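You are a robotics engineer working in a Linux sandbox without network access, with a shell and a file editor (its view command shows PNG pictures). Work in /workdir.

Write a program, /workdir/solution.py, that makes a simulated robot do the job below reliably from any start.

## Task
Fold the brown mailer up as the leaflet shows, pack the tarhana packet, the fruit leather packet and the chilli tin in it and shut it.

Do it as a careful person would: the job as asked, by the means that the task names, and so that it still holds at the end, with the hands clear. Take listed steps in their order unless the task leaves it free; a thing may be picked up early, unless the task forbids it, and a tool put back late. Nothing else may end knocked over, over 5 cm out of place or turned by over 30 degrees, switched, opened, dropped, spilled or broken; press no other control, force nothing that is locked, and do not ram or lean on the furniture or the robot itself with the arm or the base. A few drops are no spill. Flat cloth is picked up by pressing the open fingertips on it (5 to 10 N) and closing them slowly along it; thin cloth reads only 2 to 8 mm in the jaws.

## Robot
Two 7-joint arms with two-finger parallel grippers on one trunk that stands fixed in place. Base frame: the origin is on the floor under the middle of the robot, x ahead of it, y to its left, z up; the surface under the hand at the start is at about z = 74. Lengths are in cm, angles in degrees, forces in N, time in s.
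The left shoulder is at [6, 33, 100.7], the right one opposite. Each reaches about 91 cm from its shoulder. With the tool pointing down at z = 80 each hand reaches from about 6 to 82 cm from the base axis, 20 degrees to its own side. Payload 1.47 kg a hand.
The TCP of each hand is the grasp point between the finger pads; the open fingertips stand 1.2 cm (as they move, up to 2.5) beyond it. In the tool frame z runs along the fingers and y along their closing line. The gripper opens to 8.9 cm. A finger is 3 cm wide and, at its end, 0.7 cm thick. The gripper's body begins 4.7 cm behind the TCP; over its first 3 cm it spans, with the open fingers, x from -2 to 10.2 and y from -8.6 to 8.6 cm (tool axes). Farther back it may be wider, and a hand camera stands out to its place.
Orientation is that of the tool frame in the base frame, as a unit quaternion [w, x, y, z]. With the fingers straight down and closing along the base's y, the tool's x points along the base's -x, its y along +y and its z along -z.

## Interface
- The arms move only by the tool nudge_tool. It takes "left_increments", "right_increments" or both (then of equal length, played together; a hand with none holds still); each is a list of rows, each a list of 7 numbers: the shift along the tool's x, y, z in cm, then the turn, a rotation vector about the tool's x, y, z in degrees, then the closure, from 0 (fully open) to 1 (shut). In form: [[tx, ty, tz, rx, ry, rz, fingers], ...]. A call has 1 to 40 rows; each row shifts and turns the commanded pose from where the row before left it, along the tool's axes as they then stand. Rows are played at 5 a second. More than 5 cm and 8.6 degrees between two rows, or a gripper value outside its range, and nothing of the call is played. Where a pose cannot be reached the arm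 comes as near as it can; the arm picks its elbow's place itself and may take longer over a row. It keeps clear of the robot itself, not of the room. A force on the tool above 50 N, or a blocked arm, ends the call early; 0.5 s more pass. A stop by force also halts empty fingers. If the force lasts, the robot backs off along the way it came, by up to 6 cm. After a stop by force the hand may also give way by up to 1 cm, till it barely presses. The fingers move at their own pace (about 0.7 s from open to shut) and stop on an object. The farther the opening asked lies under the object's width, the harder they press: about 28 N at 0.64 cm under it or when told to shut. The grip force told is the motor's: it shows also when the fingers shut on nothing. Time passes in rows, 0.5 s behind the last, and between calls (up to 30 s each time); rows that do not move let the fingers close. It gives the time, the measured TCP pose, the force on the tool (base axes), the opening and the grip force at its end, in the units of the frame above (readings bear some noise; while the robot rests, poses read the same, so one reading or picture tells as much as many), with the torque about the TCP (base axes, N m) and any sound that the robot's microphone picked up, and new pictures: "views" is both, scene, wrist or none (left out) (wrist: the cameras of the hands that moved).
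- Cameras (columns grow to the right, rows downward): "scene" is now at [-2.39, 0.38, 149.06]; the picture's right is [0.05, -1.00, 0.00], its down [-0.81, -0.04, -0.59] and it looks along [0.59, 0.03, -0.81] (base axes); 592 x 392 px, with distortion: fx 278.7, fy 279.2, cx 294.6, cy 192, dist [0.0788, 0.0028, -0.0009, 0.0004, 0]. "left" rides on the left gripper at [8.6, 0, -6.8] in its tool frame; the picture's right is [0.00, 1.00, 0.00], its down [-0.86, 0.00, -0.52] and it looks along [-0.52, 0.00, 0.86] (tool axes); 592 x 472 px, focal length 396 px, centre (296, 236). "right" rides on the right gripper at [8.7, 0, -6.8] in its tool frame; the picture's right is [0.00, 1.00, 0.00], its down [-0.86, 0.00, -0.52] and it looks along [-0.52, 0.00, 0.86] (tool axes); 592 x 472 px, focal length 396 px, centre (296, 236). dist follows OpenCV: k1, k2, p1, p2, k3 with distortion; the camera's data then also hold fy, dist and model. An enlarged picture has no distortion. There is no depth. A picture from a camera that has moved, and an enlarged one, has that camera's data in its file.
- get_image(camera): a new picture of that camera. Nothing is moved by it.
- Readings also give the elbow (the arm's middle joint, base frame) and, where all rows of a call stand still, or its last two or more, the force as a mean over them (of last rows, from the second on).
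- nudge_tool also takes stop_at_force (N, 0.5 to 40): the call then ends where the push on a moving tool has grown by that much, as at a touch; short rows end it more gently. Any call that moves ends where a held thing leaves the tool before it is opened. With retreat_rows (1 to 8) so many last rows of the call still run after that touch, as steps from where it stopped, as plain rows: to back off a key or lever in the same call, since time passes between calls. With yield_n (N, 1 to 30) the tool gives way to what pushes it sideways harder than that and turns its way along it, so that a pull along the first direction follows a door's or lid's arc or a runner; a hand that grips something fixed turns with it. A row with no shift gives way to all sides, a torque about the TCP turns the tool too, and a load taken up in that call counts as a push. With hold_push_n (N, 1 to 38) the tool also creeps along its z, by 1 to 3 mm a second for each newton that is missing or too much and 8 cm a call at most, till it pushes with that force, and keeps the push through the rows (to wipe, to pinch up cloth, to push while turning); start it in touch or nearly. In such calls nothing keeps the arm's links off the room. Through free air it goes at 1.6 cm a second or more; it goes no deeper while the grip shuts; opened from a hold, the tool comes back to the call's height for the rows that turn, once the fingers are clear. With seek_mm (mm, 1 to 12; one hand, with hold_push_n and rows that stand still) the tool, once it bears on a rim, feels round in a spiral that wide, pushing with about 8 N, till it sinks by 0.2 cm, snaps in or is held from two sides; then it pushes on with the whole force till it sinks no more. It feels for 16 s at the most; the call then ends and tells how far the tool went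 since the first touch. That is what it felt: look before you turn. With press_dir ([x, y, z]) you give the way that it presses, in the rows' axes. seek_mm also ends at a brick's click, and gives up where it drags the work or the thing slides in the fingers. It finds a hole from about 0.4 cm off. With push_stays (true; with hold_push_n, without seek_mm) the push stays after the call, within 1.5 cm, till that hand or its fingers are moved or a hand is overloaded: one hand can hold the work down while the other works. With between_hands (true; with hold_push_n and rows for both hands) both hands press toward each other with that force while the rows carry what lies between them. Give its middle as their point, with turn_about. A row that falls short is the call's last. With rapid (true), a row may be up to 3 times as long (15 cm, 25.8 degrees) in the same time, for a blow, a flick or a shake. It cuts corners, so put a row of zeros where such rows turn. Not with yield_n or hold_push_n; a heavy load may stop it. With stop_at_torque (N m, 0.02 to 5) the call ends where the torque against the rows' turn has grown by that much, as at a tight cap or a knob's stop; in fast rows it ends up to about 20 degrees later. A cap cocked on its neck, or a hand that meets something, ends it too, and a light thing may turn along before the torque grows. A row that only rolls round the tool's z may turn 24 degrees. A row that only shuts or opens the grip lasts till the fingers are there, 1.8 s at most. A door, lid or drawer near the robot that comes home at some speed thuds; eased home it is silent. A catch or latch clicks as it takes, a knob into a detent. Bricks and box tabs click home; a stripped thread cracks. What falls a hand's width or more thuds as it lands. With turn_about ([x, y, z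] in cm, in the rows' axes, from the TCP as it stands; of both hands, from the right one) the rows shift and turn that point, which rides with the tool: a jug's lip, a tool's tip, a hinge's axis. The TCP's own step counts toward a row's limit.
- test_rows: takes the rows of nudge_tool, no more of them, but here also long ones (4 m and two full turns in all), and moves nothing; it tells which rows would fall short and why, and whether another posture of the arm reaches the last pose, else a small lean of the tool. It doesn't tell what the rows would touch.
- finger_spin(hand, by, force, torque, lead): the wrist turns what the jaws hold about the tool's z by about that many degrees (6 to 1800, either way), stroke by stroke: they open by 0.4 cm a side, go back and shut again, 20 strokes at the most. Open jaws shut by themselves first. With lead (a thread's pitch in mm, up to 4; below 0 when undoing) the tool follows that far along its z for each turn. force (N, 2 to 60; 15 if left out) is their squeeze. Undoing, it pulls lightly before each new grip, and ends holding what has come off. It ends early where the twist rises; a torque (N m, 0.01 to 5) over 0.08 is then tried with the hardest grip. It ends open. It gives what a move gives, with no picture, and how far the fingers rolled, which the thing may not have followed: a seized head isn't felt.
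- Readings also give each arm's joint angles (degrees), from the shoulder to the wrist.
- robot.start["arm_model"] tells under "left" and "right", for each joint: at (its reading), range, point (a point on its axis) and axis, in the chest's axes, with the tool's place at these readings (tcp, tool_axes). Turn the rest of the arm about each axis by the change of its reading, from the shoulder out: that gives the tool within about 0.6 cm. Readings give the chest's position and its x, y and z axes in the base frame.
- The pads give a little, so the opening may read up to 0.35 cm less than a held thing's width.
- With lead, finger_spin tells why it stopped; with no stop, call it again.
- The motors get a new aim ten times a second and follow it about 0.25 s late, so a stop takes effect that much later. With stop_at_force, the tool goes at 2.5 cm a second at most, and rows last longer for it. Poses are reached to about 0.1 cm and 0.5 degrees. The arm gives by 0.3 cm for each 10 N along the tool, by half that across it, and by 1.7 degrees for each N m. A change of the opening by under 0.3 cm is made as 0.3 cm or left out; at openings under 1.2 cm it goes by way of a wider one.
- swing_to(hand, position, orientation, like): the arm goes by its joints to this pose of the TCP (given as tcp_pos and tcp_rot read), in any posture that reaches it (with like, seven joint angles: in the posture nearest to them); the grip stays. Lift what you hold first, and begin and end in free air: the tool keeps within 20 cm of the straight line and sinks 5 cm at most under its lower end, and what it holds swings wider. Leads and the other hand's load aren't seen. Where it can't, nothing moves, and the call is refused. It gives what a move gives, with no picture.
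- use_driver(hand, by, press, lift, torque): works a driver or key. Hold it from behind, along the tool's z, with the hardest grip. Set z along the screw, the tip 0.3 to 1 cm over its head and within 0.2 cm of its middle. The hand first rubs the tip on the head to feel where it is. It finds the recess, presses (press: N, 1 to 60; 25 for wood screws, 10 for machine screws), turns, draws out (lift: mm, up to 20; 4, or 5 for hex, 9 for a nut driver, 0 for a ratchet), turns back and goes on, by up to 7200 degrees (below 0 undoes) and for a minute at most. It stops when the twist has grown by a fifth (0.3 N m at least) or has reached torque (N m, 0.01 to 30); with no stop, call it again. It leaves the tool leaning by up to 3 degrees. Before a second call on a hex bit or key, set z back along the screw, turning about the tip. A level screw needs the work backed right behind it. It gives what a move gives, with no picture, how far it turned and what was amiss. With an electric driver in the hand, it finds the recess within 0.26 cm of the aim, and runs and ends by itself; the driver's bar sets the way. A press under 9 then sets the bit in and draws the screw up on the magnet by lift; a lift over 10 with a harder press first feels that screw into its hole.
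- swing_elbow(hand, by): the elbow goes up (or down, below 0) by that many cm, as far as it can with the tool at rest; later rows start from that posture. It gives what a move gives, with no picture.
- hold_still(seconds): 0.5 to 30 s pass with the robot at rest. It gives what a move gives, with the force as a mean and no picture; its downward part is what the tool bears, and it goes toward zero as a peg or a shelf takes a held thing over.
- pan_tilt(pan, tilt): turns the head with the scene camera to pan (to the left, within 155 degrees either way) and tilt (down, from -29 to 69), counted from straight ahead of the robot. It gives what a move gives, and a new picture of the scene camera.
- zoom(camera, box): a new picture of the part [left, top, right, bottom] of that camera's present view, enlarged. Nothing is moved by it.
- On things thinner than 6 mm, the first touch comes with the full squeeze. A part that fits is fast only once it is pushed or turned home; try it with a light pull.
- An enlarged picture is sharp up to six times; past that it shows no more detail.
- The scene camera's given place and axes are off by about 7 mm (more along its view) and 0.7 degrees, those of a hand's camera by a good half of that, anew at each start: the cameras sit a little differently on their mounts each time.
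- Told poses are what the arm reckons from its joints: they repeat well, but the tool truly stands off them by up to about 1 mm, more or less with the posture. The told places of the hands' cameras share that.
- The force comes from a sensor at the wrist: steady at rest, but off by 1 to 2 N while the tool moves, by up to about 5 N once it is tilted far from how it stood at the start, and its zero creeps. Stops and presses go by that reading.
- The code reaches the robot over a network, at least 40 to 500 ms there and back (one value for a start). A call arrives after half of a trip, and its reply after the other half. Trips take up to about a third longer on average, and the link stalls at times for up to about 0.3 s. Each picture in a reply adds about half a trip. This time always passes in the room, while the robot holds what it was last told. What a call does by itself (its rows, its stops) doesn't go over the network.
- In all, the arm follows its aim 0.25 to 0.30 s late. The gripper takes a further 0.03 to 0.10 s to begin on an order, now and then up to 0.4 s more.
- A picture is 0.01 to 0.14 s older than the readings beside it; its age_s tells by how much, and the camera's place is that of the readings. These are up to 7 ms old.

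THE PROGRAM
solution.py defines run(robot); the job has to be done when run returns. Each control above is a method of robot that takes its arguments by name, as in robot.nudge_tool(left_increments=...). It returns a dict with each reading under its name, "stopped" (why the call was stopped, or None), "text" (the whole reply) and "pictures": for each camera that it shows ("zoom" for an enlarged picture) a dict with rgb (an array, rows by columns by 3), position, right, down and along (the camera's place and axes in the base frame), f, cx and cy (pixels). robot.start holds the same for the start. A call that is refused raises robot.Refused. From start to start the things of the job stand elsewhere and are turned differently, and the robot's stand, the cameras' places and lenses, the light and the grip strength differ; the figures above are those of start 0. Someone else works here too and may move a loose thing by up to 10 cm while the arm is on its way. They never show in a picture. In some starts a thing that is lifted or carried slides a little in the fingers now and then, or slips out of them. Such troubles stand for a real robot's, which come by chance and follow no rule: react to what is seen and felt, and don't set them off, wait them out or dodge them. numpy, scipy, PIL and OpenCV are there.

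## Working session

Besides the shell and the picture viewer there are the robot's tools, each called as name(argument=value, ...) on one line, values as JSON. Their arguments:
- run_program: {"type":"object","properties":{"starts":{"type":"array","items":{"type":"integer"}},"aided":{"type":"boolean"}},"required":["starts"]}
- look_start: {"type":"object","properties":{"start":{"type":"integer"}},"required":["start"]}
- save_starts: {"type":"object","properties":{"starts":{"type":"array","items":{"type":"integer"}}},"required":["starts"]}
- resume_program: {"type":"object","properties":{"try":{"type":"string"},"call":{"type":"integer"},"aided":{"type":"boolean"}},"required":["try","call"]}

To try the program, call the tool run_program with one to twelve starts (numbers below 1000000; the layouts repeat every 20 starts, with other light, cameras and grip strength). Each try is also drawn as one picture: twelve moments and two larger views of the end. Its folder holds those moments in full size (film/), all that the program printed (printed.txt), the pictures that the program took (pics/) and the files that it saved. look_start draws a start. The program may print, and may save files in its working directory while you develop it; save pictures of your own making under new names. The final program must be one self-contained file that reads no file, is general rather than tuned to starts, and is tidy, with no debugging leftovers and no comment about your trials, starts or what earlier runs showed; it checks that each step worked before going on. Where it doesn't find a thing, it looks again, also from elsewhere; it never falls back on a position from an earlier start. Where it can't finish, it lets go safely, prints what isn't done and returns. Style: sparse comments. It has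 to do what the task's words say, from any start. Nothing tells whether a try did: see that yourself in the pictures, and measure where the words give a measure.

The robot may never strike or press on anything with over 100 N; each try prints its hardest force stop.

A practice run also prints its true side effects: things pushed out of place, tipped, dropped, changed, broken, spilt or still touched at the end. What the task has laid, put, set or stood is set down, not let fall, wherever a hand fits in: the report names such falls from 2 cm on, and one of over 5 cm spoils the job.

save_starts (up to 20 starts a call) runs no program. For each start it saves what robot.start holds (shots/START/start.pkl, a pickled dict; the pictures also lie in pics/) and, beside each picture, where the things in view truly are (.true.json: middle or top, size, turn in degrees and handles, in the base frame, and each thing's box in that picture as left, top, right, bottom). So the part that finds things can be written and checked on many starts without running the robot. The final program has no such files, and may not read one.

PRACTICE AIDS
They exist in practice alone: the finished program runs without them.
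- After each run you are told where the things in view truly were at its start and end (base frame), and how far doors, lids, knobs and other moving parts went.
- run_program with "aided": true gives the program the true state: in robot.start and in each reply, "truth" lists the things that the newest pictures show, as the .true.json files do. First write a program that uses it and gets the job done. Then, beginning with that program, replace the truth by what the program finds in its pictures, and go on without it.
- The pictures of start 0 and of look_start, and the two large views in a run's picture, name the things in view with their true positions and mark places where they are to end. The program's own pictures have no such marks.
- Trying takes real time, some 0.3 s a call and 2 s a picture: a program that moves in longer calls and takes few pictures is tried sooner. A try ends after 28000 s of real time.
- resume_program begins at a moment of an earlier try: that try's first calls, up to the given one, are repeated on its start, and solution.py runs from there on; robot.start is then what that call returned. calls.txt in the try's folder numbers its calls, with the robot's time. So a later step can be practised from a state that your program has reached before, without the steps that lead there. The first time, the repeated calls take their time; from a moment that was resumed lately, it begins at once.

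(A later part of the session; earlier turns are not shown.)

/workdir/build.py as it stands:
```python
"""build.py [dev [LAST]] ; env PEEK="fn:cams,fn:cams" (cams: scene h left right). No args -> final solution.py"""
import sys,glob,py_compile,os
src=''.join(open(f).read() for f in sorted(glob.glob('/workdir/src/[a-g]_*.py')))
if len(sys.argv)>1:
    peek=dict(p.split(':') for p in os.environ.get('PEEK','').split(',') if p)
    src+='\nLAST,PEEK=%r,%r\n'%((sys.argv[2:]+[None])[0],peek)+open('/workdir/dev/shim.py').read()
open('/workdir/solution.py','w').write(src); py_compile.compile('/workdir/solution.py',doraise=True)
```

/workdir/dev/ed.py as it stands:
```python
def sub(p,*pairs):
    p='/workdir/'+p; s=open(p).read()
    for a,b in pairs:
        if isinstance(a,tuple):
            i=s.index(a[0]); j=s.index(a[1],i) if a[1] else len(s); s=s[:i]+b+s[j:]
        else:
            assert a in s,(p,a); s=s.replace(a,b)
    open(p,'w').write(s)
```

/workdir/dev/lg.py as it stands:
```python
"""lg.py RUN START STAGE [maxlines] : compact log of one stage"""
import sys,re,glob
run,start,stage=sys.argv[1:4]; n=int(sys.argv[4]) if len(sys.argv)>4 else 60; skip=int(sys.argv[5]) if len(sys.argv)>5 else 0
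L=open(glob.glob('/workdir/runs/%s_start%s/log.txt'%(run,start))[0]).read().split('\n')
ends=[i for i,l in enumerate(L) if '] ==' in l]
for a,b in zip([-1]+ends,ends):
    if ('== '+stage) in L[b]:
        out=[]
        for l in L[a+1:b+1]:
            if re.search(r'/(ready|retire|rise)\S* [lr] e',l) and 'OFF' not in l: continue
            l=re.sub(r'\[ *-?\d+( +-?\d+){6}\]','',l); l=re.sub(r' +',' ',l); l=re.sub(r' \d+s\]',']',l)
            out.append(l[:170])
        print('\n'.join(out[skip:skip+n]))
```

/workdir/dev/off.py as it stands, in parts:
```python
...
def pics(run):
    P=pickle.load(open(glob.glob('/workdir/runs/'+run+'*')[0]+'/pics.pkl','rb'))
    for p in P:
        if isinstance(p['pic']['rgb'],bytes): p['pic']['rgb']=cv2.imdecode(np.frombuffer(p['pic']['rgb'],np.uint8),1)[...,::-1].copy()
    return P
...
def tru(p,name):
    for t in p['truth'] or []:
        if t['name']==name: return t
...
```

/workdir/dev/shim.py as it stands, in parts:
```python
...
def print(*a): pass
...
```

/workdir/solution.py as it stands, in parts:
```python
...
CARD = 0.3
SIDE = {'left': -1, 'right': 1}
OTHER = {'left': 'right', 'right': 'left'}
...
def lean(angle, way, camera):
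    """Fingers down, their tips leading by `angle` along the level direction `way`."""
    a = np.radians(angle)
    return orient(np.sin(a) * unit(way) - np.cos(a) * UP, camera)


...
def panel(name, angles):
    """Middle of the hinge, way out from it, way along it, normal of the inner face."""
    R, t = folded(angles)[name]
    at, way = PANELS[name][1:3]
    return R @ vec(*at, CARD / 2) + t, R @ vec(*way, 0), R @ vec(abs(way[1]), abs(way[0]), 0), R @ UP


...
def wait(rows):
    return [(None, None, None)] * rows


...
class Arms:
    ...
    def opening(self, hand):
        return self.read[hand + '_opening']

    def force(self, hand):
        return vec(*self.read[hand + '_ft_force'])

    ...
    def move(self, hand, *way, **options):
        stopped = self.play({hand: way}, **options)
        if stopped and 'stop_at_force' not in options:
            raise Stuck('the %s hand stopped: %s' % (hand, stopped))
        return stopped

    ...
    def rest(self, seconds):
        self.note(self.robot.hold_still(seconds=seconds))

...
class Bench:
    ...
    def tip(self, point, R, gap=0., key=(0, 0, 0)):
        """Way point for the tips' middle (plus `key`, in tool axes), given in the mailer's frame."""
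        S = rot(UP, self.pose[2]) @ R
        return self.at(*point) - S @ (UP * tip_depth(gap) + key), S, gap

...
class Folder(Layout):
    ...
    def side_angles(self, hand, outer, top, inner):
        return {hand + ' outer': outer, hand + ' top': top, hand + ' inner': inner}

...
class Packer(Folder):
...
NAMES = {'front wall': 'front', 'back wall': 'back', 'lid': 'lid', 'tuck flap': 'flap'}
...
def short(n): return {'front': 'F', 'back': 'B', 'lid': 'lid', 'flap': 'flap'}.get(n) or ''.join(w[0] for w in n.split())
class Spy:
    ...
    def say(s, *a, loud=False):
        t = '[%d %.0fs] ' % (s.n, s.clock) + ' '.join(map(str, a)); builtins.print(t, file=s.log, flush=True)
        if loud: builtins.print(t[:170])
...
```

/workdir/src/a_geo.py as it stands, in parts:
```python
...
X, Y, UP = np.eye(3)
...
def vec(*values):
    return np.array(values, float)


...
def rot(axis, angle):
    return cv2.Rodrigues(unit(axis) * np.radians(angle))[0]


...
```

```bash
cd /workdir && for s in 12 13 7 15; do echo "--- $s"; python3 dev/lg.py 052 $s close_lid 200 | grep -E 'peek close_lid r|moved|FAILED|STOP' | cut -c1-110 | head -10; done; for s in 11 16 12 13 9 4 7 15; do echo "--- $s"; grep -E '== (set_back|fold_ears|fold_side)' runs/052_start$s/log.txt | cut -c1-150| sed 's/pose.*(B/(B/; s/err \[[^]]*\]//'; done
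```

```text
--- 12
[485] moved False pose [ 46.7 -0.9 -92. ] (B83 lid8) err [-0.1 0. -0. ] F=90/81 B=91/83 lid=-3/8 flap=63/58
[491] peek close_lid r B=91 lid=-3 flap=63 lw=91 rw=92 M [46.8, -0.9, 74.1] -92.0
[494] peek close_lid r B=91 lid=37 flap=63 lw=91 rw=92 M [46.8, -0.9, 74.1] -92.0
[497] peek close_lid r lid=58 flap=114 lw=91 rw=92 M [46.8, -0.9, 74.1] -92.0
[500] peek close_lid r lid=59 flap=73 lw=91 rw=92 M [46.8, -0.9, 74.1] -92.0
[503] peek close_lid r lid=58 flap=58 lw=91 rw=92 M [45.7, -1.0, 74.1] -94.0
[506] peek close_lid r lid=55 flap=71 lw=91 rw=92 M [45.3, -0.9, 74.1] -94.0
[508] STOP close_lid stopped in row 4 (right hand): the held thing left the tool; the commanded pose is now th
[511] peek close_lid r B=91 lid=33 flap=66 lw=91 rw=92 M [44.5, -1.1, 74.1] -94.0
[522] FAILED close_lid Stuck('the lid has come open again') 
--- 13
[493] moved False pose [ 44.7 0. -91.7] (B85 lid8) err [-0. 0. -0.7] F=90/81 B=91/85 lid=0/8 flap=62/58 rt=86/
[499] peek close_lid r B=91 lid=0 flap=62 lw=92 rw=92 M [44.7, 0.0, 74.1] -91.0
[502] peek close_lid r B=91 lid=40 flap=62 lw=92 rw=92 M [44.7, 0.0, 74.1] -91.0
[505] peek close_lid r lid=59 flap=113 lw=92 rw=92 M [44.7, 0.0, 74.1] -91.0
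[508] peek close_lid r lid=61 flap=74 lw=92 rw=92 M [44.6, 0.0, 74.1] -92.0
[511] peek close_lid r lid=62 flap=56 lw=92 rw=92 M [43.7, 0.0, 74.1] -94.0
[514] peek close_lid r lid=59 flap=68 lw=92 rw=92 M [43.4, 0.0, 74.1] -94.0
[516] STOP close_lid stopped in row 3 (right hand): the held thing left the tool; the commanded pose is now th
[519] peek close_lid r B=91 lid=36 flap=65 lw=92 rw=92 M [42.8, -0.1, 74.1] -95.0
[530] FAILED close_lid Stuck('the lid has come open again') 
--- 7
[576] moved False pose [ 47.5 -0.3 -90.7] (B85 lid9) err [ 0. -0.1 0.3] F=90/81 B=91/85 lid=1/9 flap=63/58 lt=
[582] peek close_lid r B=91 lid=1 flap=63 lw=92 rw=92 M [47.5, -0.2, 74.1] -91.0
[585] peek close_lid r B=91 lid=40 flap=63 lw=92 rw=92 M [47.5, -0.2, 74.1] -91.0
[588] peek close_lid r lid=61 flap=111 lw=92 rw=92 M [47.6, -0.3, 74.1] -91.0
[591] peek close_lid r lid=65 flap=74 lw=92 rw=92 M [47.6, -0.2, 74.1] -91.0
[592] STOP close_lid stopped in row 3 (right hand): the held thing left the tool; the commanded pose is now th
[595] peek close_lid r lid=80 flap=64 lw=92 rw=92 M [47.5, -0.2, 74.1] -91.0
[598] peek close_lid r lid=86 flap=52 lw=92 rw=92 M [47.5, -0.2, 74.1] -91.0
[602] peek close_lid r B=91 lid=53 flap=52 lw=92 rw=92 M [47.6, -0.2, 74.1] -91.0
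[613] FAILED close_lid Stuck('the lid has come open again') 
--- 15
[519] moved False pose [ 48. -2. -95.7] (B86 lid11) err [-0.1 0.2 -0.7] F=90/81 B=91/86 lid=3/11 flap=62/58 lt
[525] peek close_lid r B=91 lid=3 flap=62 lw=91 rw=92 M [48.0, -2.7, 74.1] -96.0
[528] peek close_lid r B=91 lid=35 flap=61 lw=91 rw=92 M [46.5, -2.6, 74.1] -98.0
[531] peek close_lid r B=91 lid=56 flap=119 lw=91 rw=92 M [47.2, -2.7, 74.1] -96.0
[534] peek close_lid r lid=59 flap=83 lw=91 rw=92 M [46.8, -2.7, 74.1] -96.0
[535] STOP close_lid stopped in row 4 (right hand): the held thing left the tool; the commanded pose is now th
[538] peek close_lid r lid=76 flap=69 lw=91 rw=92 M [45.4, -2.7, 74.1] -97.0
[541] peek close_lid r B=91 lid=77 flap=83 lw=91 rw=92 M [44.5, -2.4, 74.1] -96.0
[543] STOP close_lid stopped in row 3 (right hand): the held thing left the tool; the commanded pose is now th
[546] peek close_lid r B=91 lid=47 flap=69 lw=91 rw=92 M [44.2, -2.6, 74.1] -96.0
--- 11
[255 506s] == set_back True (B101 lid0)  rbe=-45/-35
[293 575s] == fold_ears left True (B101 lid0)  lbe=81/88
[331 646s] == fold_ears right True (B90 lid0)  rbe=82/88
[365 722s] == fold_side right True (B90 lid0)  lbe=81/88 rt=84/90 ri=95/90
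[398 801s] == fold_side left True (B90 lid0)  rt=84/90 ri=95/90
--- 16
[201 445s] == set_back True (B97 lid0) 
[239 521s] == fold_ears left True (B97 lid0)  lbe=81/88
[277 597s] == fold_ears right True (B87 lid0)  rfe=91/88 rbe=82/88
[311 680s] == fold_side right True (B87 lid0)  lbe=80/88 rt=87/90
[344 764s] == fold_side left True (B87 lid0)  lt=85/90 li=94/90 rt=87/90
--- 12
[163 326s] == set_back True (B95 lid0)  rbe=-31/-35
[201 391s] == fold_ears left True (B95 lid0)  lbe=82/88
[239 457s] == fold_ears right True (B83 lid0)  rbe=84/88
[272 530s] == fold_side right True (B83 lid0)  lbe=82/88
[305 609s] == fold_side left True (B83 lid0) 
--- 13
[147 309s] == set_back True (B96 lid0)  rw=4/0
[185 382s] == fold_ears left True (B96 lid0)  lbe=82/88 rw=4/0
[223 459s] == fold_ears right True (B85 lid0)  rbe=83/88 rw=4/0
[288 595s] == fold_side right True (B85 lid0)  lbe=82/88 rt=86/90 ri=93/90 rw=3/0
[321 676s] == fold_side left True (B85 lid0)  lt=87/90 rt=86/90 ri=93/90 rw=3/0
--- 9
[163 316s] == set_back True (B95 lid0)  rbe=-32/-35
[201 381s] == fold_ears left True (B95 lid0)  lbe=80/88
[239 447s] == fold_ears right True (B85 lid0)  rbe=84/88
[377 706s] == fold_side right False (B85 lid0)  lbe=79/88 rbe=84/88 ro=49/40 ri=61/46
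--- 4
[191 378s] == set_back True (B96 lid0) 
[229 446s] == fold_ears left True (B96 lid0)  lbe=82/88
[267 514s] == fold_ears right True (B83 lid0)  rbe=85/88
[301 592s] == fold_side right True (B83 lid0)  rt=93/90 ri=86/90
[334 673s] == fold_side left True (B83 lid0)  rt=93/90 ri=86/90
--- 7
[190 419s] == set_back True (B97 lid0) 
[228 498s] == fold_ears left True (B97 lid0)  lbe=84/88
[266 577s] == fold_ears right True (B85 lid0)  rbe=85/88
[299 659s] == fold_side right True (B85 lid0)  lbe=83/88 rt=86/90 ri=93/90
[404 890s] == fold_side left True (B85 lid0)  lt=83/90 li=96/90 rt=86/90 ri=93/90
--- 15
[201 455s] == set_back True (B96 lid0) 
[239 532s] == fold_ears left True (B96 lid0)  lbe=82/88
[277 610s] == fold_ears right True (B86 lid0) 
[311 694s] == fold_side right True (B86 lid0)  lbe=82/88 rt=85/90 ri=94/90
[345 782s] == fold_side left True (B86 lid0)  lt=87/90 rt=85/90 ri=94/90
```

```bash
cd /workdir && python3 dev/lg.py 052 9 'fold_ears left' 70 | cut -c1-120;  python3 dev/lg.py 052 9 'fold_ears right' 70 | grep -E 'peek|locate|moved'| cut -c1-120
```

```text
[164] locate pose [ 43.5 0.7 -91.9] (B95 lid0) err [-0.1 -0. 0.1] rbe=-32/-35
[168] moved False pose [ 43.5 0.7 -91.9] (B95 lid0) err [-0.1 -0. 0.1] B=94/95 rbe=-32/-35
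[169] fold_ears/pinch_front r e [ 0. -0. -0.] F [0.4 0.2 0.2] o 4.0 0.1 
[170] fold_ears/pinch_front r e [ 0.1 -0. 0.2] F [-0.4 0.9 3.7] o 0.28 24.8 
[171] fold_ears/pinch_front r e [ 0.1 -0. 0.2] F [-1.1 -1.1 6. ] o 0.28 24.9 
[175] fold_ears l e [-0. -0. -0.] F [-0.2 0.1 0.2] o 0.0 22.3 
[176] peek fold_ears l B=92 lid=1 rw=1 M [44.2, 0.0, 74.2] -90.0
[177] fold_ears l e [ 0. 0. -0.] F [ 1.1 0.7 -0.3] o 0.0 22.4 
[178] peek fold_ears l B=92 lw=-0 M [44.2, -0.1, 74.2] -90.0
[180] fold_ears l e [-0. -0. -0.] F [0.6 0.5 0.4] o 0.0 22.5 
[181] peek fold_ears l lw=-0 rw=1 M [44.2, 0.0, 74.2] -90.0
[182] fold_ears l e [-0.1 -0. 0. ] F [0.2 0. 0.5] o 0.0 23.0 
[183] peek fold_ears l lw=-0 rw=1 M [44.2, 0.0, 74.2] -90.0
[184] fold_ears l e [ 0. 0. -0.1] F [-0.3 0.1 0.2] o 0.0 22.9 
[185] peek fold_ears l B=91 lid=1 lw=-0 rw=1 M [44.2, 0.0, 74.2] -90.0
[186] fold_ears l e [-0.1 -0.1 -0. ] F [-0.3 0.7 0.6] o 0.0 22.6 
[187] peek fold_ears l B=86 lw=-0 M [44.3, -0.1, 74.2] -90.0
[189] fold_ears l e [-0.1 -0. -0. ] F [-0.2 0.1 0.1] o 0.0 22.7 
[190] peek fold_ears l B=85 lw=-0 M [44.3, 0.0, 74.2] -90.0
[191] fold_ears l e [-0.1 -0. -0.1] F [0. 0.2 0.2] o 0.0 22.2 
[192] peek fold_ears l lw=-0 M [44.3, 0.0, 74.2] -90.0
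[193] fold_ears/unpinch r e [-0.1 -0. -0.3] F [-0.2 0.3 0.4] o 3.0 0.0 
[201] locate pose [ 44.2 -0.1 -90.4] (B95 lid0) err [-0.1 -0.1 -0.4] lbe=80/88
[201] == fold_ears left True pose [ 44.2 -0.1 -90.4] (B95 lid0) err [-0.1 -0.1 -0.4] lbe=80/88
[202] locate pose [ 44.2 -0. -90.3] (B85 lid0) err [-0.1 -0. -0.3] lbe=80/88
[206] moved False pose [ 44.2 -0. -90.3] (B85 lid0) err [-0.1 -0. -0.3] B=85/85 lbe=80/88
[214] peek fold_ears r B=84 lw=-0 M [44.0, 0.0, 74.2] -90.0
[216] peek fold_ears r B=84 rw=1 M [43.9, 0.1, 74.2] -90.0
[219] peek fold_ears r rw=1 M [44.0, 0.0, 74.2] -90.0
[221] peek fold_ears r B=84 M [44.0, 0.0, 74.2] -90.0
[223] peek fold_ears r B=84 lid=1 rw=1 M [44.0, 0.0, 74.2] -90.0
[225] peek fold_ears r B=81 rw=1 M [44.1, 0.1, 74.2] -89.0
[228] peek fold_ears r B=79 rw=1 M [44.0, 0.0, 74.2] -90.0
[230] peek fold_ears r rw=1 M [44.0, 0.0, 74.2] -90.0
[239] locate pose [ 44. -0. -90.2] (B85 lid0) err [-0. -0. -0.2] rbe=84/88
```

```bash
cd /workdir && for a in "13 right" "9 right" "7 left" "4 right" "12 left"; do set -- $a; echo "--- $a"; python3 dev/lg.py 052 $1 "fold_side $2" 400 | grep -E 'roll_in|seat|locate|heard|FAILED|STOP' | sed 's/fold_side\///; s/pose \[[^]]*\]//; s/err \[[^]]*\]//' | cut -c1-110 | head -$([ $1 = 7 ] && echo 44 || echo 17); done
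```

```text
--- 13 right
[224] locate  (B85 lid0)  rbe=83/88 rw=4/0
[245] roll_in r e [ 0. 0.1 -0. ] F [ 0.1 -0.5 0. ] o 6.16 0.0 
[246] roll_in r e [-0.1 0.1 0.1] F [ 0.2 -0.3 1.1] o 6.16 0.0 
[247] roll_in r e [ 0.1 -0. 0.3] F [ 0.4 -3.2 4.4] o 3.07 2.6 
[248] roll_in r e [0.1 0.3 0.3] F [-0.6 0.9 6. ] o 2.13 22.9 
[249] roll_in r e [-0. 0.1 0.1] F [ 0.2 -0.2 -0.3] o 2.99 0.1 
[250] STOP seat stopped in row 4 (right hand): the held thing left the tool; the commanded pose is now the mea
[250] seat r e [-0. 0.2 0.1] F [0. 0. 0.6] o 0.0 21.6 
[251] seat l e [ 0. 0. -0.] F [ 0. -0.6 0. ] o 0.29 25.7 
[251] seat r e [0. 0. 0.] F [-0.3 0.3 0.9] o 0.0 21.7 
[252] seat r e [0.1 0.1 0.5] F [-0.8 0.3 9. ] o 0.0 21.8 
[253] seat r e [-0. -0.1 0. ] F [-0.1 -0.2 -0.1] o 0.0 21.9 
[254] seat r e [0. 0. 0.] F [0.2 0.3 1.1] o 0.0 21.7 
[255] seat r e [0.1 0.1 0.7] F [-4.9 -0.6 14. ] o 0.0 21.7 
[256] seat r e [-0. -0.1 -0.1] F [ 0. -0.1 -0.5] o 0.0 21.6 
[257] seat r e [-0. -0. -0.] F [0.3 0. 0.3] o 0.0 21.3 
[258] seat r e [0.1 0.1 0.7] F [-2.5 -1.4 12.4] o 0.0 22.0 
--- 9 right
[240] locate  (B85 lid0)  rbe=84/88
[261] roll_in r e [ 0.1 0. -0.1] F [0.5 0.3 0. ] o 6.2 0.1 
[262] roll_in r e [ 0.1 -0. -0. ] F [0.6 1. 1.2] o 6.2 0.8 
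[263] roll_in r e [ 0.1 -0. 0.1] F [0.8 0.2 3.4] o 2.67 2.8 
[264] roll_in r e [0.2 0.1 0.3] F [ 0.2 -0.3 7.3] o 1.35 17.5 
[265] roll_in r e [0. 0. 0.] F [ 0. 0.4 -0.1] o 3.05 0.1 
[266] seat r e [ 0.1 -0. -0. ] F [ 0.7 0.6 -0.1] o 0.0 21.1 
[267] seat r e [0.1 0. 1.4] F [-0.1 0. 1.7] o 0.0 20.7 
[268] seat r e [ 0. 0. -0.] F [ 0.5 0.3 -0.2] o 0.0 20.9 
[269] seat r e [ 0.1 0. -0. ] F [ 0.2 0.4 -0.2] o 0.0 20.9 
[270] seat r e [0.1 0.1 1.5] F [-0.2 -0.4 2.9] o 0.0 22.2 
[271] seat r e [-0.1 -0.1 -0.1] F [ 0.2 0.1 -0.3] o 0.0 20.6 
[272] seat r e [-0.1 -0.1 -0.1] F [0.5 0.3 0.4] o 0.0 21.1 
[273] seat r e [-0. 0.1 1.4] F [-0.1 0.2 2.5] o 0.0 20.5 
[274] seat r e [-0.1 -0.2 -0.1] F [ 0.6 -0.4 -0.4] o 0.0 20.4 
[278] locate  (B85 lid0)  lbe=79/88 rbe=84/88 rt=54/46 ri=61/2
[278] FAILED fold_side right Stuck('the tabs of the right wall did not click in') 
--- 7 left
[300] locate  (B85 lid0)  lbe=83/88 rt=86/90 ri=93/90
[321] roll_in l e [ 0.1 0. -0. ] F [-0.3 0.1 -0.7] o 6.15 0.1 
[322] roll_in l e [ 0.1 -0.1 0.1] F [-0.2 0.1 0.5] o 6.21 0.1 
[323] roll_in l e [ 0.2 -0.1 0.3] F [0. 1.7 3.5] o 2.81 1.9 
[324] roll_in l e [ 0.1 -0.3 0.4] F [-1. -0.8 4.6] o 1.77 20.4 
[325] roll_in l e [ 0.1 -0. 0.1] F [ 0.1 0.2 -0.7] o 3.04 0.1 
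[326] seat l e [ 0.1 -0.1 0.1] F [ 0.1 -0.1 -0.3] o 0.0 20.9 
[327] seat l e [ 0.1 -0.1 1.3] F [-1. 0.9 2.1] o 0.0 20.6 
[328] seat l e [-0.1 0.1 -0.1] F [-0.3 -0.1 -0.8] o 0.0 20.6 
[329] seat l e [-0.1 0.1 -0.1] F [-0.5 0.2 0.2] o 0.0 21.1 
[330] seat l e [-0. 0. 1.3] F [-1.4 -0.3 1.3] o 0.0 21.1 
[331] seat l e [ 0. 0.1 -0. ] F [-0.7 0.1 -0.3] o 0.0 20.9 
[332] seat l e [ 0. 0.1 -0. ] F [-0.2 0.1 -0.8] o 0.0 20.8 
[333] seat l e [0. 0. 1.3] F [-1. 0.3 2.4] o 0.0 20.4 
[334] seat l e [-0.1 0.1 -0.1] F [-0.2 0. -0.7] o 0.0 21.4 
[338] locate  (B85 lid0)  lo=48/40 lt=56/52 rt=86/90 ri=93/90
[338] FAILED fold_side left Stuck('the tabs of the left wall did not click in') 
[341] locate  (B85 lid0)  lo=48/40 lt=56/52 rt=86/90 ri=93/90
[352] roll_in l e [-0. 0.1 -0. ] F [ 0.2 0. -0.8] o 6.21 0.1 
[353] roll_in l e [-0. 0. 0.1] F [-0.7 1.5 2.7] o 6.41 1.7 
[354] STOP roll_in stopped in row 8 (left hand): the force on the tool passed its limit at 50 N (the readings 
[354] roll_in l e [-0. -0.4 2.6] F [-1. 0.9 2.6] o 5.8 3.1 
[354] FAILED fold_side left Stuck('the left hand stopped: stopped in row 8 (left hand): the force on the tool 
[363] locate  (B85 lid0)  lo=49/40 lt=56/52 rt=86/90 ri=93/90
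[374] roll_in l e [-0. -0. 0.1] F [ 0.1 -0.2 -0.5] o 6.23 0.2 
[375] roll_in l e [0.2 0.3 0.7] F [-2. 7.9 12.9] o 6.44 6.1 
[376] STOP roll_in stopped in row 9 (left hand): the force on the tool passed its limit at 53 N (the readings 
[376] roll_in l e [0.1 0.1 3.9] F [-0.4 1.6 1.1] o 4.35 0.1 
[376] FAILED fold_side left Stuck('the left hand stopped: stopped in row 9 (left hand): the force on the tool 
[385] locate  (B85 lid0)  lo=50/40 lt=71/52 li=4/46 rt=86/90 ri=93/90
[396] roll_in l e [ 0.1 0.1 -0. ] F [-0.1 -0.1 -0.7] o 6.35 0.0 
[397] roll_in l e [ 0.1 0.1 -0. ] F [-0.2 0. -0.8] o 6.09 0.4 
[398] roll_in l e [ 0.1 0. -0. ] F [-0.6 -1. 0.4] o 3.04 0.1 
[399] roll_in l e [0.2 0.1 0.2] F [-0.5 -1.1 3.4] o 0.93 13.8 
[400] heard click, click roll_in
[400] roll_in l e [ 0.1 0.1 -0. ] F [-0.2 -0.1 -0.6] o 2.96 0.0 
[404] locate  (B85 lid0)  lt=83/90 li=96/90 rt=86/90 ri=93/90
--- 4 right
[268] locate  (B83 lid0)  rbe=85/88
[289] roll_in r e [0. 0. 0.] F [ 0. -0.3 0.4] o 6.22 0.1 
[290] roll_in r e [0.1 0.1 0.1] F [-0.3 0.3 1.9] o 6.25 0.4 
[291] STOP roll_in stopped in row 15 (right hand): the held thing left the tool; the commanded pose is now the
[291] roll_in r e [ 0.2 -0. 0.3] F [-0.4 -0.8 0.5] o 2.96 1.7 
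[292] roll_in l e [-0. 0.1 -0. ] F [-0.3 3.4 0.1] o 0.3 25.1 
[292] roll_in r e [ 0.2 -0.1 0.2] F [ 0.9 -2. 3.8] o 3.0 2.3 
[293] roll_in r e [ 0.2 -0.2 0.3] F [-0.8 -5.2 7.7] o 0.96 12.9 
[294] roll_in r e [ 0. -0. 0.] F [-0.1 -0.5 0.1] o 2.96 0.1 
[295] seat r e [-0. 0. 0.] F [-0.3 -0.3 0.3] o 0.0 22.5 
[296] heard click, click seat
[296] seat r e [0.1 0.1 1.3] F [-1.4 -0.6 2.9] o 0.0 22.5 
[297] seat r e [-0.1 -0.1 -0.1] F [-0.4 -0.3 0.1] o 0.0 22.6 
[301] locate  (B83 lid0)  rt=93/90 ri=86/90
--- 12 left
[273] locate  (B83 lid0)  lbe=82/88
[294] roll_in l e [-0.1 -0. -0.1] F [ 0. 0. -0.3] o 6.24 0.1 
[295] roll_in l e [ 0. -0.1 0. ] F [-0.1 -0.1 0.8] o 6.24 0.4 
[296] roll_in l e [ 0. -0.1 0. ] F [-0.3 0.4 2.6] o 3.0 1.5 
[297] roll_in l e [0. 0. 0.2] F [-0.9 2.2 5.2] o 0.92 11.4 
[298] roll_in l e [-0. -0.1 -0. ] F [-0.1 0.3 -0.4] o 2.95 0.2 
[299] seat l e [ 0. -0. -0.] F [ 0. 0. -0.2] o 0.0 22.9 
[300] heard click, click seat
[300] seat l e [ 0.1 -0.1 1.3] F [-1.1 0.1 2.3] o 0.0 22.7 
[301] seat l e [-0. 0.1 -0. ] F [ 0. 0.3 -0.3] o 0.0 22.9 
[305] locate  (B83 lid0) 
```

```bash
cd /workdir && cat > /tmp/t1.py <<'E'
exec(open('/workdir/dev/off.py').read())
for s in (7,13,9,4,12,11,16,15):
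    P=pickle.load(open('/workdir/runs/052_start%d/pics.pkl'%s,'rb')); o=[]
    for p in P:
        if p['stage'].startswith(('fold_side','fold_ears right')) and p['cam']=='scene':
            m=tru(p,'brown mailer'); f=tru(p,'brown mailer right lid wing') or tru(p,'brown mailer left lid wing'); l=tru(p,'brown mailer lid')
            if m and f:
                q=(vec(*f['centre'])-vec(*m['centre'][:2],74.15))@rot(UP,m['yaw'])
                o.append('%d%s:%.0f'%(p['n'],p['stage'][5]+p['stage'][10],np.degrees(np.arctan2(q[2],q[1]-6.15))))
    print(s,' '.join(o[-14:]))
E
python3 /tmp/t1.py
```

```text
7 233er:85 241er:84 243er:84 246er:85 250er:84 252er:78 255er:78 257er:78 271sr:78 304sl:88 345sl:87 367sl:87 389sl:88
13 190er:85 203er:85 207er:85 209er:79 212er:78 214er:79 228sr:79 270sr:81 293sl:88
9 206er:85 214er:85 216er:85 219er:85 223er:85 225er:82 228er:79 230er:79 244sr:79 285sr:83 318sr:83 350sr:81
4 234er:83 247er:82 251er:82 253er:78 256er:78 258er:77 272sr:77 306sl:88
12 206er:83 214er:83 216er:83 219er:83 223er:83 225er:82 228er:79 230er:79 244sr:80 277sl:88
11 298er:90 306er:90 308er:90 311er:90 313er:90 315er:90 317er:91 320er:88 322er:88 336sr:88 370sl:88
16 244er:87 257er:86 261er:86 263er:80 266er:79 268er:79 282sr:79 316sl:89
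15 244er:86 252er:85 254er:85 257er:85 259er:85 261er:85 263er:76 266er:76 268er:76 282sr:76 316sl:88
```

```bash
cd /workdir && sed -n '244,250p' runs/052_start13/calls.txt | cut -c1-160; sed -n '320,325p' runs/052_start7/calls.txt | cut -c1-120; python3 - <<'E'
import pickle
for s in (13,7,9):
    P=pickle.load(open('/workdir/runs/052_start%d/pics.pkl'%s,'rb')); print(s,P[-1]['edge'])
E
cat dev/x1.py | head -20
```

```text
244 508.9 s nudge_tool
245 510.5 s nudge_tool
246 516.1 s nudge_tool
247 519.9 s nudge_tool
248 523.0 s nudge_tool
249 525.2 s nudge_tool
250 527.2 s nudge_tool
320 715.6 s nudge_tool
321 717.2 s nudge_tool
322 723.0 s nudge_tool
323 726.9 s nudge_tool
324 730.3 s nudge_tool
325 732.6 s nudge_tool
13 33.0
7 38.0
9 33.0
_move = Arms.move
def close_lid(self):
    arms = self.arms
    def axes(pitch):
        R = rot(X, pitch) @ lean(0, Y, -X)
        return R, R[:, 1] * np.sign(R[1, 1])
    def on_lid(lid, out, gap, pitch=0):
        (hinge, e, _, normal), (R, back) = panel('lid', {**self.angles, 'lid': lid}), axes(pitch)
        return self.tip(hinge + out * e - CARD / 2 * normal - back * gap / 2 + X, R, gap)
    def astride(lid, flap, pitch):
        angles = {**self.angles, 'lid': lid, 'flap': flap}
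        (hinge, _, _, normal), (R, back) = panel('lid', angles), axes(pitch)
        fold, e, _, inside = panel('flap', angles)
        p = fold + 3.8 * e - CARD / 2 * inside
        gap = ((p - hinge) @ normal + CARD / 2) / -(back @ normal)
        return self.tip(p + back * gap / 2 + X, R, gap)
    arms.shift('left', -.5*UP)
    self.peek('start')
    p, R, gap = on_lid(0, 9, 8.8)
    arms.move('right', *[(p + self.way(0, v, w), R, gap) for v, w in ((-4, 11), (1, 9), (1, 0))])
```

```bash
cd /workdir && python3 - <<'E'
exec(open('dev/ed.py').read())
sub('build.py',("open('/workdir/solution.py','w')","if os.environ.get('X'): src+='\\nARG=%r\\n'%os.environ.get('ARG','')+open('/workdir/dev/xlib.py').read()+open(os.environ['X']).read()\nopen('/workdir/solution.py','w')"))
E
cat > dev/xlib.py <<'E'

def begin(robot, layout=None):
    spy = Spy(robot)
    if 'arm_model' not in spy.start:
        spy.start = {**spy.start, 'arm_model': pickle.load(open('/workdir/shots/%d/start.pkl' % (layout or 17), 'rb'))['arm_model']}
    j = Packer(spy); spy.job = j
    return spy, j
def look(spy, tag, names, cams=('scene',)):
    T = {}
    for c in cams:
        spy.get_image(camera=c); T.update({n: spy.T[n] for n in spy.fresh})
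    a = spy.job.arms
    spy.say(tag, ' '.join('%s=%.0f' % (short(k), T['brown mailer ' + n]['now']) for n, k in NAMES.items() if 'brown mailer ' + n in T and any(w in k for w in names)),
            ' '.join('%s o%.2f g%.0f F%s' % (h[0], a.opening(h), a.read[h + '_gripper_force'], a.force(h)) for h in SIDE if a.opening(h) > .4), 'ck', a.clicks, loud=True)
E
cat > dev/x2.py <<'E'
def run(robot):
    spy, j = begin(robot); arms = j.arms
    hand = max(SIDE, key=arms.opening); s = SIDE[hand]; along = -.8
    j.pose = vec(44 if hand == 'right' else 46.5, 0, -90)
    def axes(slant): return rot(UP, -.8 * s * slant) @ lean(slant, -s * X, -Y)
    finger = -np.sign(s * axes(12)[0, 1])
    inner = hand + ' inner'
    def astride(total):
        top = min(total - 10, 98)
        hinge, out, side, normal = panel(inner, j.side_angles(hand, 90, top, total - top))
        p = hinge + np.interp(total, [105, 150], [3.9, 4.9]) * out - CARD / 2 * normal + along * side
        slant = np.interp(total, [100, 140], [12, 0])
        gap = (9.47 + np.interp(total, [95, 120], [1, .1]) - s * p[0]) / np.cos(np.radians(slant))
        return j.tip(p, axes(slant), gap, (0, finger * gap / 2, 0))
    p, R, g = astride(157); arms.aim[hand] = (p, R); arms.gap[hand] = g; arms.gap[OTHER[hand]] = 0
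    N = (hand + ' top', hand + ' inner', hand + ' outer', 'back', 'front'); C = ('scene', OTHER[hand])
    look(spy, 'start', N, C)
    R = axes(0)
    def at(gap, w=1, R=R): return j.tip((s * (9.47 - max(gap, 1) / 2), along, w), R, gap)
    if ARG == 'A':
        arms.move(hand, *[at(g) for g in (2.2, 2.2, 1.7, 1.7, 1.3, 1.3, .95, .95, .6)], *wait(3), step=.4)
        look(spy, 'sq', N, C)
        arms.rest(4); look(spy, 'rest', N, C)
        for k in range(3):
            o = arms.opening(hand)
            arms.move(hand, (None, None, o + .4), *wait(3)); look(spy, 'loose', N, C)
            arms.move(hand, at(.6), *wait(4)); look(spy, 'again', N, C)
E
X=dev/x2.py ARG=A python3 build.py dev
```

```text
(no output)
```

resume_program(try="052_start13", call=247, aided=true)

```text
start 13: the program ran to its end; ended at 538 s after 26 calls; force stops 0; side effects: pc box front is still touched; pc box right side is still touched; pc box right inner is still touched; picture: runs/053_start13/film.png
truly, at the start (base frame, cm): brown mailer middle [43.0, 0.0, 74.1], turned -96.0 degrees; tarhana packet middle [67.3, 30.7, 75.4], turned 168.0 degrees; brown mailer inside top [43.4, 0.0, 74.3], turned -96.0 degrees; fruit leather packet middle [69.2, 19.2, 75.0], turned 148.0 degrees; chilli tin middle [49.0, -33.4, 75.5], turned -129.0 degrees; brown mailer right lid wing middle [59.7, -11.9, 74.1], turned to 0.0 degrees (shut 90.0, open 0.0); brown mailer right back ear middle [50.6, -12.5, 74.1], turned to 0.0 degrees (shut 90.0, open 0.0); brown mailer right inner wall middle [41.2, -18.1, 74.1], turned to 0.0 degrees (shut 90.0, open 0.0); brown mailer right wall top middle [41.5, -15.1, 74.1], turned to 0.0 degrees (shut 90.0, open 0.0); brown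 mailer right outer wall middle [41.8, -12.0, 74.1], turned to 0.0 degrees (shut 90.0, open 0.0); brown mailer left inner wall middle [44.8, 18.2, 74.1], turned to 0.0 degrees (shut 90.0, open 0.0); brown mailer left wall top middle [44.5, 15.2, 74.1], turned to 0.0 degrees (shut 90.0, open 0.0); brown mailer left outer wall middle [44.2, 12.1, 74.1], turned to 0.0 degrees (shut 90.0, open 0.0); brown mailer lid middle [60.6, -1.7, 74.1], turned to -0.0 degrees (shut 90.0, open 0.0); brown mailer left front ear middle [35.5, 12.6, 74.1], turned to -0.0 degrees (shut 90.0, open 0.0); brown mailer tuck flap middle [68.9, -2.6, 74.1], turned to -0.0 degrees (shut 90.0, open 0.0)
truly, at the end (base frame, cm): brown mailer middle [43.9, -0.2, 74.2], turned -90.0 degrees; tarhana packet middle [45.0, 41.0, 75.4], turned -179.0 degrees; brown mailer inside top [44.3, -0.2, 74.3], turned -90.0 degrees; fruit leather packet middle [44.6, 53.9, 75.0], turned -172.0 degrees; chilli tin middle [45.0, -41.1, 75.5], turned -140.0 degrees; brown mailer right inner wall middle [43.9, -8.8, 77.1], turned to 99.8 degrees (shut 90.0, open 0.0); brown mailer right outer wall middle [43.9, -9.5, 76.9], turned to 90.2 degrees (shut 90.0, open 0.0); brown mailer right wall top middle [43.9, -9.1, 79.7], turned to 80.6 degrees (shut 90.0, open 0.0); brown mailer right front ear middle [40.4, -9.2, 76.8], turned to 89.7 degrees (shut 90.0, open 0.0); brown mailer right back ear middle [47.4, -9.2, 76.9], turned to 89.7 degrees (shut 90.0, open 0.0); brown mailer left front ear middle [40.4, 9.0, 76.8], turned to 86.3 degrees (shut 90.0, open 0.0); brown mailer front wall middle [37.7, -0.2, 76.9], turned to 89.1 degrees (shut 90.0, open 0.0); brown mailer left outer wall middle [43.9, 11.9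, 74.2], turned to 0.6 degrees (shut 90.0, open 0.0); brown mailer left back ear middle [47.4, 9.2, 76.9], turned to 80.8 degrees (shut 90.0, open 0.0); brown mailer back wall middle [50.1, -0.2, 76.9], turned to 88.0 degrees (shut 90.0, open 0.0); brown mailer left wall top middle [43.9, 15.0, 74.2], turned to 1.0 degrees (shut 90.0, open 0.0)
truly, parts that move: brown mailer right lid wing turns from 90 (shut) to 0 (open) degrees: 0 at the start, 0 to 11.8 on the way, 4.2 at the end; brown mailer right back ear turns from 90 (shut) to 0 (open) degrees: 0 at the start, -68.9 to 145.5 on the way, 89.7 at the end; brown mailer right inner wall turns from 90 (shut) to 0 (open) degrees: 0 at the start, 0 to 110.2 on the way, 99.8 at the end; brown mailer right wall top turns from 90 (shut) to 0 (open) degrees: 0 at the start, -0.1 to 98.6 on the way, 80.6 at the end; brown mailer right outer wall turns from 90 (shut) to 0 (open) degrees: 0 at the start, -0.1 to 90.5 on the way, 90.2 at the end; brown mailer left inner wall turns from 90 (shut) to 0 (open) degrees: 0 at the start, 0 to 1.2 on the way, 1.1 at the end; brown mailer left wall top turns from 90 (shut) to 0 (open) degrees: 0 at the start, 0 to 1.2 on the way, 1 at the end; brown mailer left outer wall turns from 90 (shut) to 0 (open) degrees: 0 at the start, -0.1 to 1.7 on the way, 0.6 at the end
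[2 0s] start F=89 B=86 lfe=86 lbe=81 rfe=90 rbe=91 ro=90 ri=55 r o2.99 g3 F[ 0.5 -4.2  4.4] ck 0
[5 515s] sq F=89 B=86 lfe=86 lbe=81 rfe=90 rbe=89 rt=81 ri=87 r o1.95 g24 F[-1.3 -1.2  7.2] ck 0
[8 520s] rest F=89 B=86 lfe=86 lbe=81 rfe=90 rbe=90 ro=90 rt=70 ri=110 r o1.64 g19 F[-0.8 -3.1  7.6] ck 0
[11 524s] loose F=89 B=86 lfe=86 lbe=81 rfe=90 rbe=90 ro=90 rt=78 ri=101 r o2.03 g0 F[ 0.1 -0.1 -0.1] ck 0
[14 526s] again F=89 B=86 lfe=86 lbe=81 rfe=90 rbe=90 rt=79 ri=101 r o0.96 g17 F[ 0.  -2.8  0. ] ck 0
[17 529s] loose F=89 B=86 lfe=86 lbe=81 rfe=90 rbe=90 rt=79 ri=100 r o1.35 g0 F[ 0.1 -0.3 -0.2] ck 0
[20 532s] again F=89 B=87 lfe=86 lbe=81 rfe=90 rbe=90 rt=80 ri=100 r o0.96 g18 F[ 0.9 -2.  -0.1] ck 2
[23 534s] loose F=89 B=88 lfe=86 lbe=81 rfe=90 rbe=90 rt=80 ri=99 r o1.35 g0 F[ 0.2 -0.1 -0.1] ck 2
[26 537s] again F=89 B=88 lfe=86 lbe=81 rfe=90 rbe=90 rt=81 ri=100 r o0.96 g19 F[ 0.2 -2.7  2.5] ck 2
```

```bash
cd /workdir && for s in 11 16 12 13 4 7 15; do echo "--- $s"; grep -E '\] packed|== (pack tar|fold_wing|crease)' runs/052_start$s/log.txt | sed 's/ packet//; s/err \[[^]]*\]//; s/^\[[^]]*\]//; s/ [lr][ti]=[0-9/]*//g' | cut -c1-110 ; done; grep -c OFF runs/052_*/log.txt; grep -h -E 'LINE|REFUSED' runs/052_*/log.txt | cut -d' ' -f3- | cut -c1-140 | sort | uniq -c | sort -rn | head
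```

```text
--- 11
 packed fruit leather [-5.5  0.6  0. ] [-5.3  0.4  1.3  0.   0. ]
 packed chilli tin [ 5.  -3.4 -0. ] [  4.7  -2.9   1.8 -63.    0. ]
 packed tarhana [-0.5  0.6 -0. ] [-0.7  0.7  1.7  0.   0. ]
 == pack tarhana True pose [ 55.9  -0.  -90.5] (B90 lid0) 
 == fold_wing right True pose [ 55.8  -0.1 -90.7] (B90 lid-2) 
 == fold_wing left True pose [ 55.5  -0.1 -90.5] (B90 lid-2)  lw=93/90
 == crease_flap True pose [ 55.6   0.1 -90.4] (B90 lid3)  flap=62/58 lw=93/90
--- 16
 packed fruit leather [-5.6 -0.   0. ] [-5.5  0.1  1.3  0.   0. ]
 packed chilli tin [ 4.9 -3.   0. ] [  4.6  -2.7   1.8 -81.    0. ]
 packed tarhana [-0.6  0.2  5. ] [-1.   0.8  2.7  0.  25. ]
 == pack tarhana True pose [ 51.7  -0.6 -92.3] (B87 lid0) 
 == fold_wing right True pose [ 51.9  -0.6 -92.2] (B87 lid3) 
 == fold_wing left True pose [ 52.2  -0.6 -92.2] (B87 lid4) 
 == crease_flap True pose [ 52.1  -1.1 -93.1] (B87 lid9)  flap=62/58
--- 12
 packed fruit leather [-5.4  0.6 -5. ] [-5.4 -0.3  1.3  0.   0. ]
 packed chilli tin [ 4.6 -3.4  0. ] [ 4.1 -2.9  1.8 45.   0. ]
 packed tarhana [-0.9  0.1  0. ] [-0.8  0.4  1.7  0.   0. ]
 == pack tarhana True pose [ 45.9  -0.4 -90.2] (B83 lid0) 
 == fold_wing right True pose [ 46.2  -0.5 -90.8] (B83 lid7) 
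 == fold_wing left True pose [ 46.9  -0.4 -91.1] (B83 lid8) 
 == crease_flap True pose [ 46.7  -0.9 -92. ] (B83 lid8)  flap=63/58
--- 13
 packed fruit leather [-5.5 -0.1 -0. ] [-5.4  0.3  1.3  0.   0. ]
 packed chilli tin [ 5.  -3.1  0. ] [ 4.7 -2.8  1.8 49.   0. ]
 packed tarhana [-0.5  0.4  0. ] [-0.6  0.6  1.7  0.   0. ]
 == pack tarhana True pose [ 44.1  -0.  -90.1] (B85 lid0)  rw=3/0
 == fold_wing right True pose [ 44.3   0.  -90.7] (B85 lid4) 
 == fold_wing left True pose [ 44.6  -0.  -91.1] (B85 lid5) 
 == crease_flap True pose [ 44.7   0.  -91.7] (B85 lid8)  flap=62/58
--- 4
 packed fruit leather [-5.3  0.8 -5. ] [-5.4  0.2  1.3  0.   0. ]
 packed chilli tin [ 4.7 -2.7  0. ] [ 4.5 -2.3  1.8 27.   0. ]
 packed tarhana [-0.3  0.3  5. ] [-0.7  0.7  2.7 -3.  25. ]
 == pack tarhana True pose [ 46.7   0.2 -90.3] (B83 lid0) 
 == fold_wing right True pose [ 47.3   0.1 -90.1] (B83 lid8) 
 == fold_wing left True pose [ 47.9   0.2 -90.3] (B83 lid10) 
 == crease_flap True pose [ 48.7  -0.3 -90.6] (B83 lid13) 
--- 7
 packed fruit leather [-5.5 -0.1  0. ] [-5.3  0.2  1.3  0.   0. ]
 packed chilli tin [ 5.  -3.1  0. ] [ 4.7 -2.7  1.8 27.   0. ]
 packed tarhana [-0.5  0.9  0. ] [-0.7  1.   1.7  0.   0. ]
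 == pack tarhana True pose [ 46.6  -0.  -90. ] (B85 lid0) 
 == fold_wing right True pose [ 47.   -0.1 -90. ] (B85 lid4) 
 == fold_wing left True pose [ 47.5  -0.1 -90.3] (B85 lid6) 
 == crease_flap True pose [ 47.5  -0.3 -90.7] (B85 lid9)  flap=63/58
--- 15
 packed fruit leather [-5.4  0.9 -5. ] [-5.4  0.6  1.3  0.   0. ]
 packed chilli tin [ 4.8 -3.   0. ] [ 4.2 -2.6  1.8 63.   0. ]
 packed tarhana [-1.3  0.3 -0. ] [-1.5  0.8  2.8  2.  30. ]
 == pack tarhana True pose [ 46.6  -1.3 -94.2] (B86 lid0) 
 == fold_wing right True pose [ 46.9  -1.4 -94.4] (B86 lid4) 
 == fold_wing left True pose [ 47.3  -1.4 -94.9] (B86 lid6) 
 == crease_flap True pose [ 48.   -2.  -95.7] (B86 lid11)  flap=62/58
runs/052_start11/log.txt:2
runs/052_start12/log.txt:0
runs/052_start13/log.txt:0
runs/052_start15/log.txt:0
runs/052_start16/log.txt:0
runs/052_start4/log.txt:3
runs/052_start7/log.txt:1
runs/052_start9/log.txt:1
```

```bash
cd /workdir && for s in 11 16 12 13 9 4 7 15; do echo "--- $s"; grep -E '\] (pick|seek)' runs/052_start$s/log.txt | python3 -c "
import sys,re,numpy as np
last={}
for l in sys.stdin:
    n=re.findall(r'-?\d+\.?\d*',l.split(']',1)[1]); name=l.split()[3]; k=l.split()[2]
    if len(n)<7: print(l); continue
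    v=np.array(n,float); e=v[:2]-v[3:5]
    print(k[0]+name[0],'%.0f,%.0f'%tuple(v[3:5])+(' E%.1f'%np.linalg.norm(e) if np.linalg.norm(e)>.6 else ''),end=' | ')
print()"; done; grep -h 'peek pack' runs/052_start{16,4,12}/log.txt | grep '\] t' | sed 's/M \[.*//; s/peek pack//' | awk '{$1="";$2="";print}' | uniq | head -60 | paste - - - | cut -c1-170
```

```text
--- 11
sf 84,41 | sc 77,-17 | st 63,38 E0.8 | sf 84,41 | pf 84,41 | st 63,38 E0.8 | pt 63,38 | sc 77,-17 | pc 77,-17 | sf 56,48 E0.8 | pf 56,48 | sc 60,-41 | pc 60,-41 | st 68,44 | pt 68,44 | 
--- 16
sf 69,23 E0.9 | sc 64,-38 | st 51,18 E0.9 | sc 64,-38 | pc 64,-38 | sf 69,23 E0.9 | pf 69,23 | st 51,18 E1.3 | pt 51,18 | sf 55,41 | pf 55,41 | sc 55,-41 | pc 55,-41 | st 54,54 E0.6 | pt 54,54 | 
--- 12
sf 53,24 | sc 50,-46 | st 70,14 | sc 50,-46 | pc 50,-46 | sf 53,24 | pf 53,24 | st 70,14 | pt 70,14 | sf 50,41 | pf 50,41 | sc 46,-47 | sc 46,-47 | pc 46,-47 | st 62,41 E1.9 | pt 62,41 | 
--- 13
sf 69,19 E0.8 | sc 49,-33 | st 67,31 E1.3 | sc 49,-33 | pc 49,-33 | st 67,31 E1.4 | pt 67,31 | sf 69,19 | pf 69,19 | sf 45,54 E0.7 | pf 45,54 | sc 45,-41 | pc 45,-41 | st 45,41 E0.9 | pt 45,41 | 
--- 9
sf 74,17 | sc 64,-34 | st 51,24 E1.2 | sc 64,-34 | pc 64,-34 | st 51,24 E1.2 | pt 51,24 | sf 74,17 E0.6 | pf 74,17 | 
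--- 4
sf 80,20 | sc 67,-29 E0.6 | st 52,37 E1.3 | st 52,37 E1.3 | sc 67,-29 | pc 67,-29 | sf 80,20 | pf 80,20 | sf 47,50 | pf 47,50 | sc 50,-41 E0.7 | pc 50,-41 | st 52,37 E1.4 | pt 52,37 | 
--- 7
sf 75,36 E0.7 | sc 53,-14 | st 45,45 | st 45,45 | sf 75,36 E0.7 | pf 75,36 | sc 53,-14 | pc 53,-14 | sf 59,45 | pf 59,45 | sc 50,-41 | pc 50,-41 | st 45,45 | pt 45,45 | 
--- 15
sf 52,22 E0.8 | sc 61,-34 E0.6 | st 71,32 E1.8 | sc 61,-34 E0.6 | pc 61,-34 | st 71,32 E2.0 | pt 71,32 | sf 52,22 E0.8 | pf 52,22 | sf 63,40 E1.6 | pf 63,40 | sc 50,-41 E0.6 | pc 50,-41 | st 50,41 E1.1 | pt 50,41 | 
  l fruit [ 0.1 -0. 2. ] t0	  l fruit [0.1 0. 2.1] t0	  l fruit [0. 0.1 2.1] t0
  l fruit [0.2 3.6 2.7] t0	  l fruit [0.1 2.7 2.7] t0	  r chill [0. 0. 2.] t0
  r chill [-0. 0. 2.] t0	  r chill [-0. 0. 2.1] t0	  r fruit [-2.8 3.3 3.8] t0 chill [-0.1 -4.2 3.2] t0
  r chill [-0.1 -3.3 3.3] t0	  l tarha [-0.1 -0.1 2.9] t0	  l tarha [-0.1 -0. 2.9] t1
  l fruit [0.3 4.4 5. ] t1 tarha [-0.1 0.1 2.7] t3	  l fruit [-0.1 0. 2.1] t0	  l fruit [0. 0. 2.1] t0
  l fruit [ 0.1 -0.1 2.1] t0	  l fruit [0.1 3.4 2.8] t0	  l fruit [0.3 2.6 2.8] t0
  r chill [-0.1 0. 2.1] t0	  r chill [-0.1 -0.1 2.1] t0	  r chill [-0.1 -0.1 2.3] t0
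  r fruit [-2.9 3.3 3.6] t0 chill [-0.3 -4. 3.1] t0	  r chill [-0.4 -3.2 3.3] t0	  l tarha [ 0.1 -0. 2.9] t0
  l tarha [ 0.1 -0.1 2.9] t0	  l fruit [0.7 4.6 4.8] t0 tarha [ 0.1 -0. 2.7] t5	  l fruit [ 0.2 -0. 2.1] t0
  l fruit [0.2 0.1 2. ] t0	  l fruit [0.2 0. 2.2] t0	  l fruit [0.5 3.4 2.8] t0
  l fruit [0.5 2.6 2.8] t0	  r chill [ 0. -0. 2.2] t0	  r chill [0.1 0.1 2.2] t0
  r chill [ 0.1 -0. 2.2] t0	  r fruit [-2.5 3.3 3.7] t0 chill [ 0. -4.1 3.2] t0	  r chill [ 0.1 -3.2 3.2] t0
  l tarha [-0. -0. 2.9] t0	  l tarha [ 0.1 -0.1 2.9] t0	  l fruit [1. 4.7 4.3] t0 tarha [0.2 0. 2.9] t11
```

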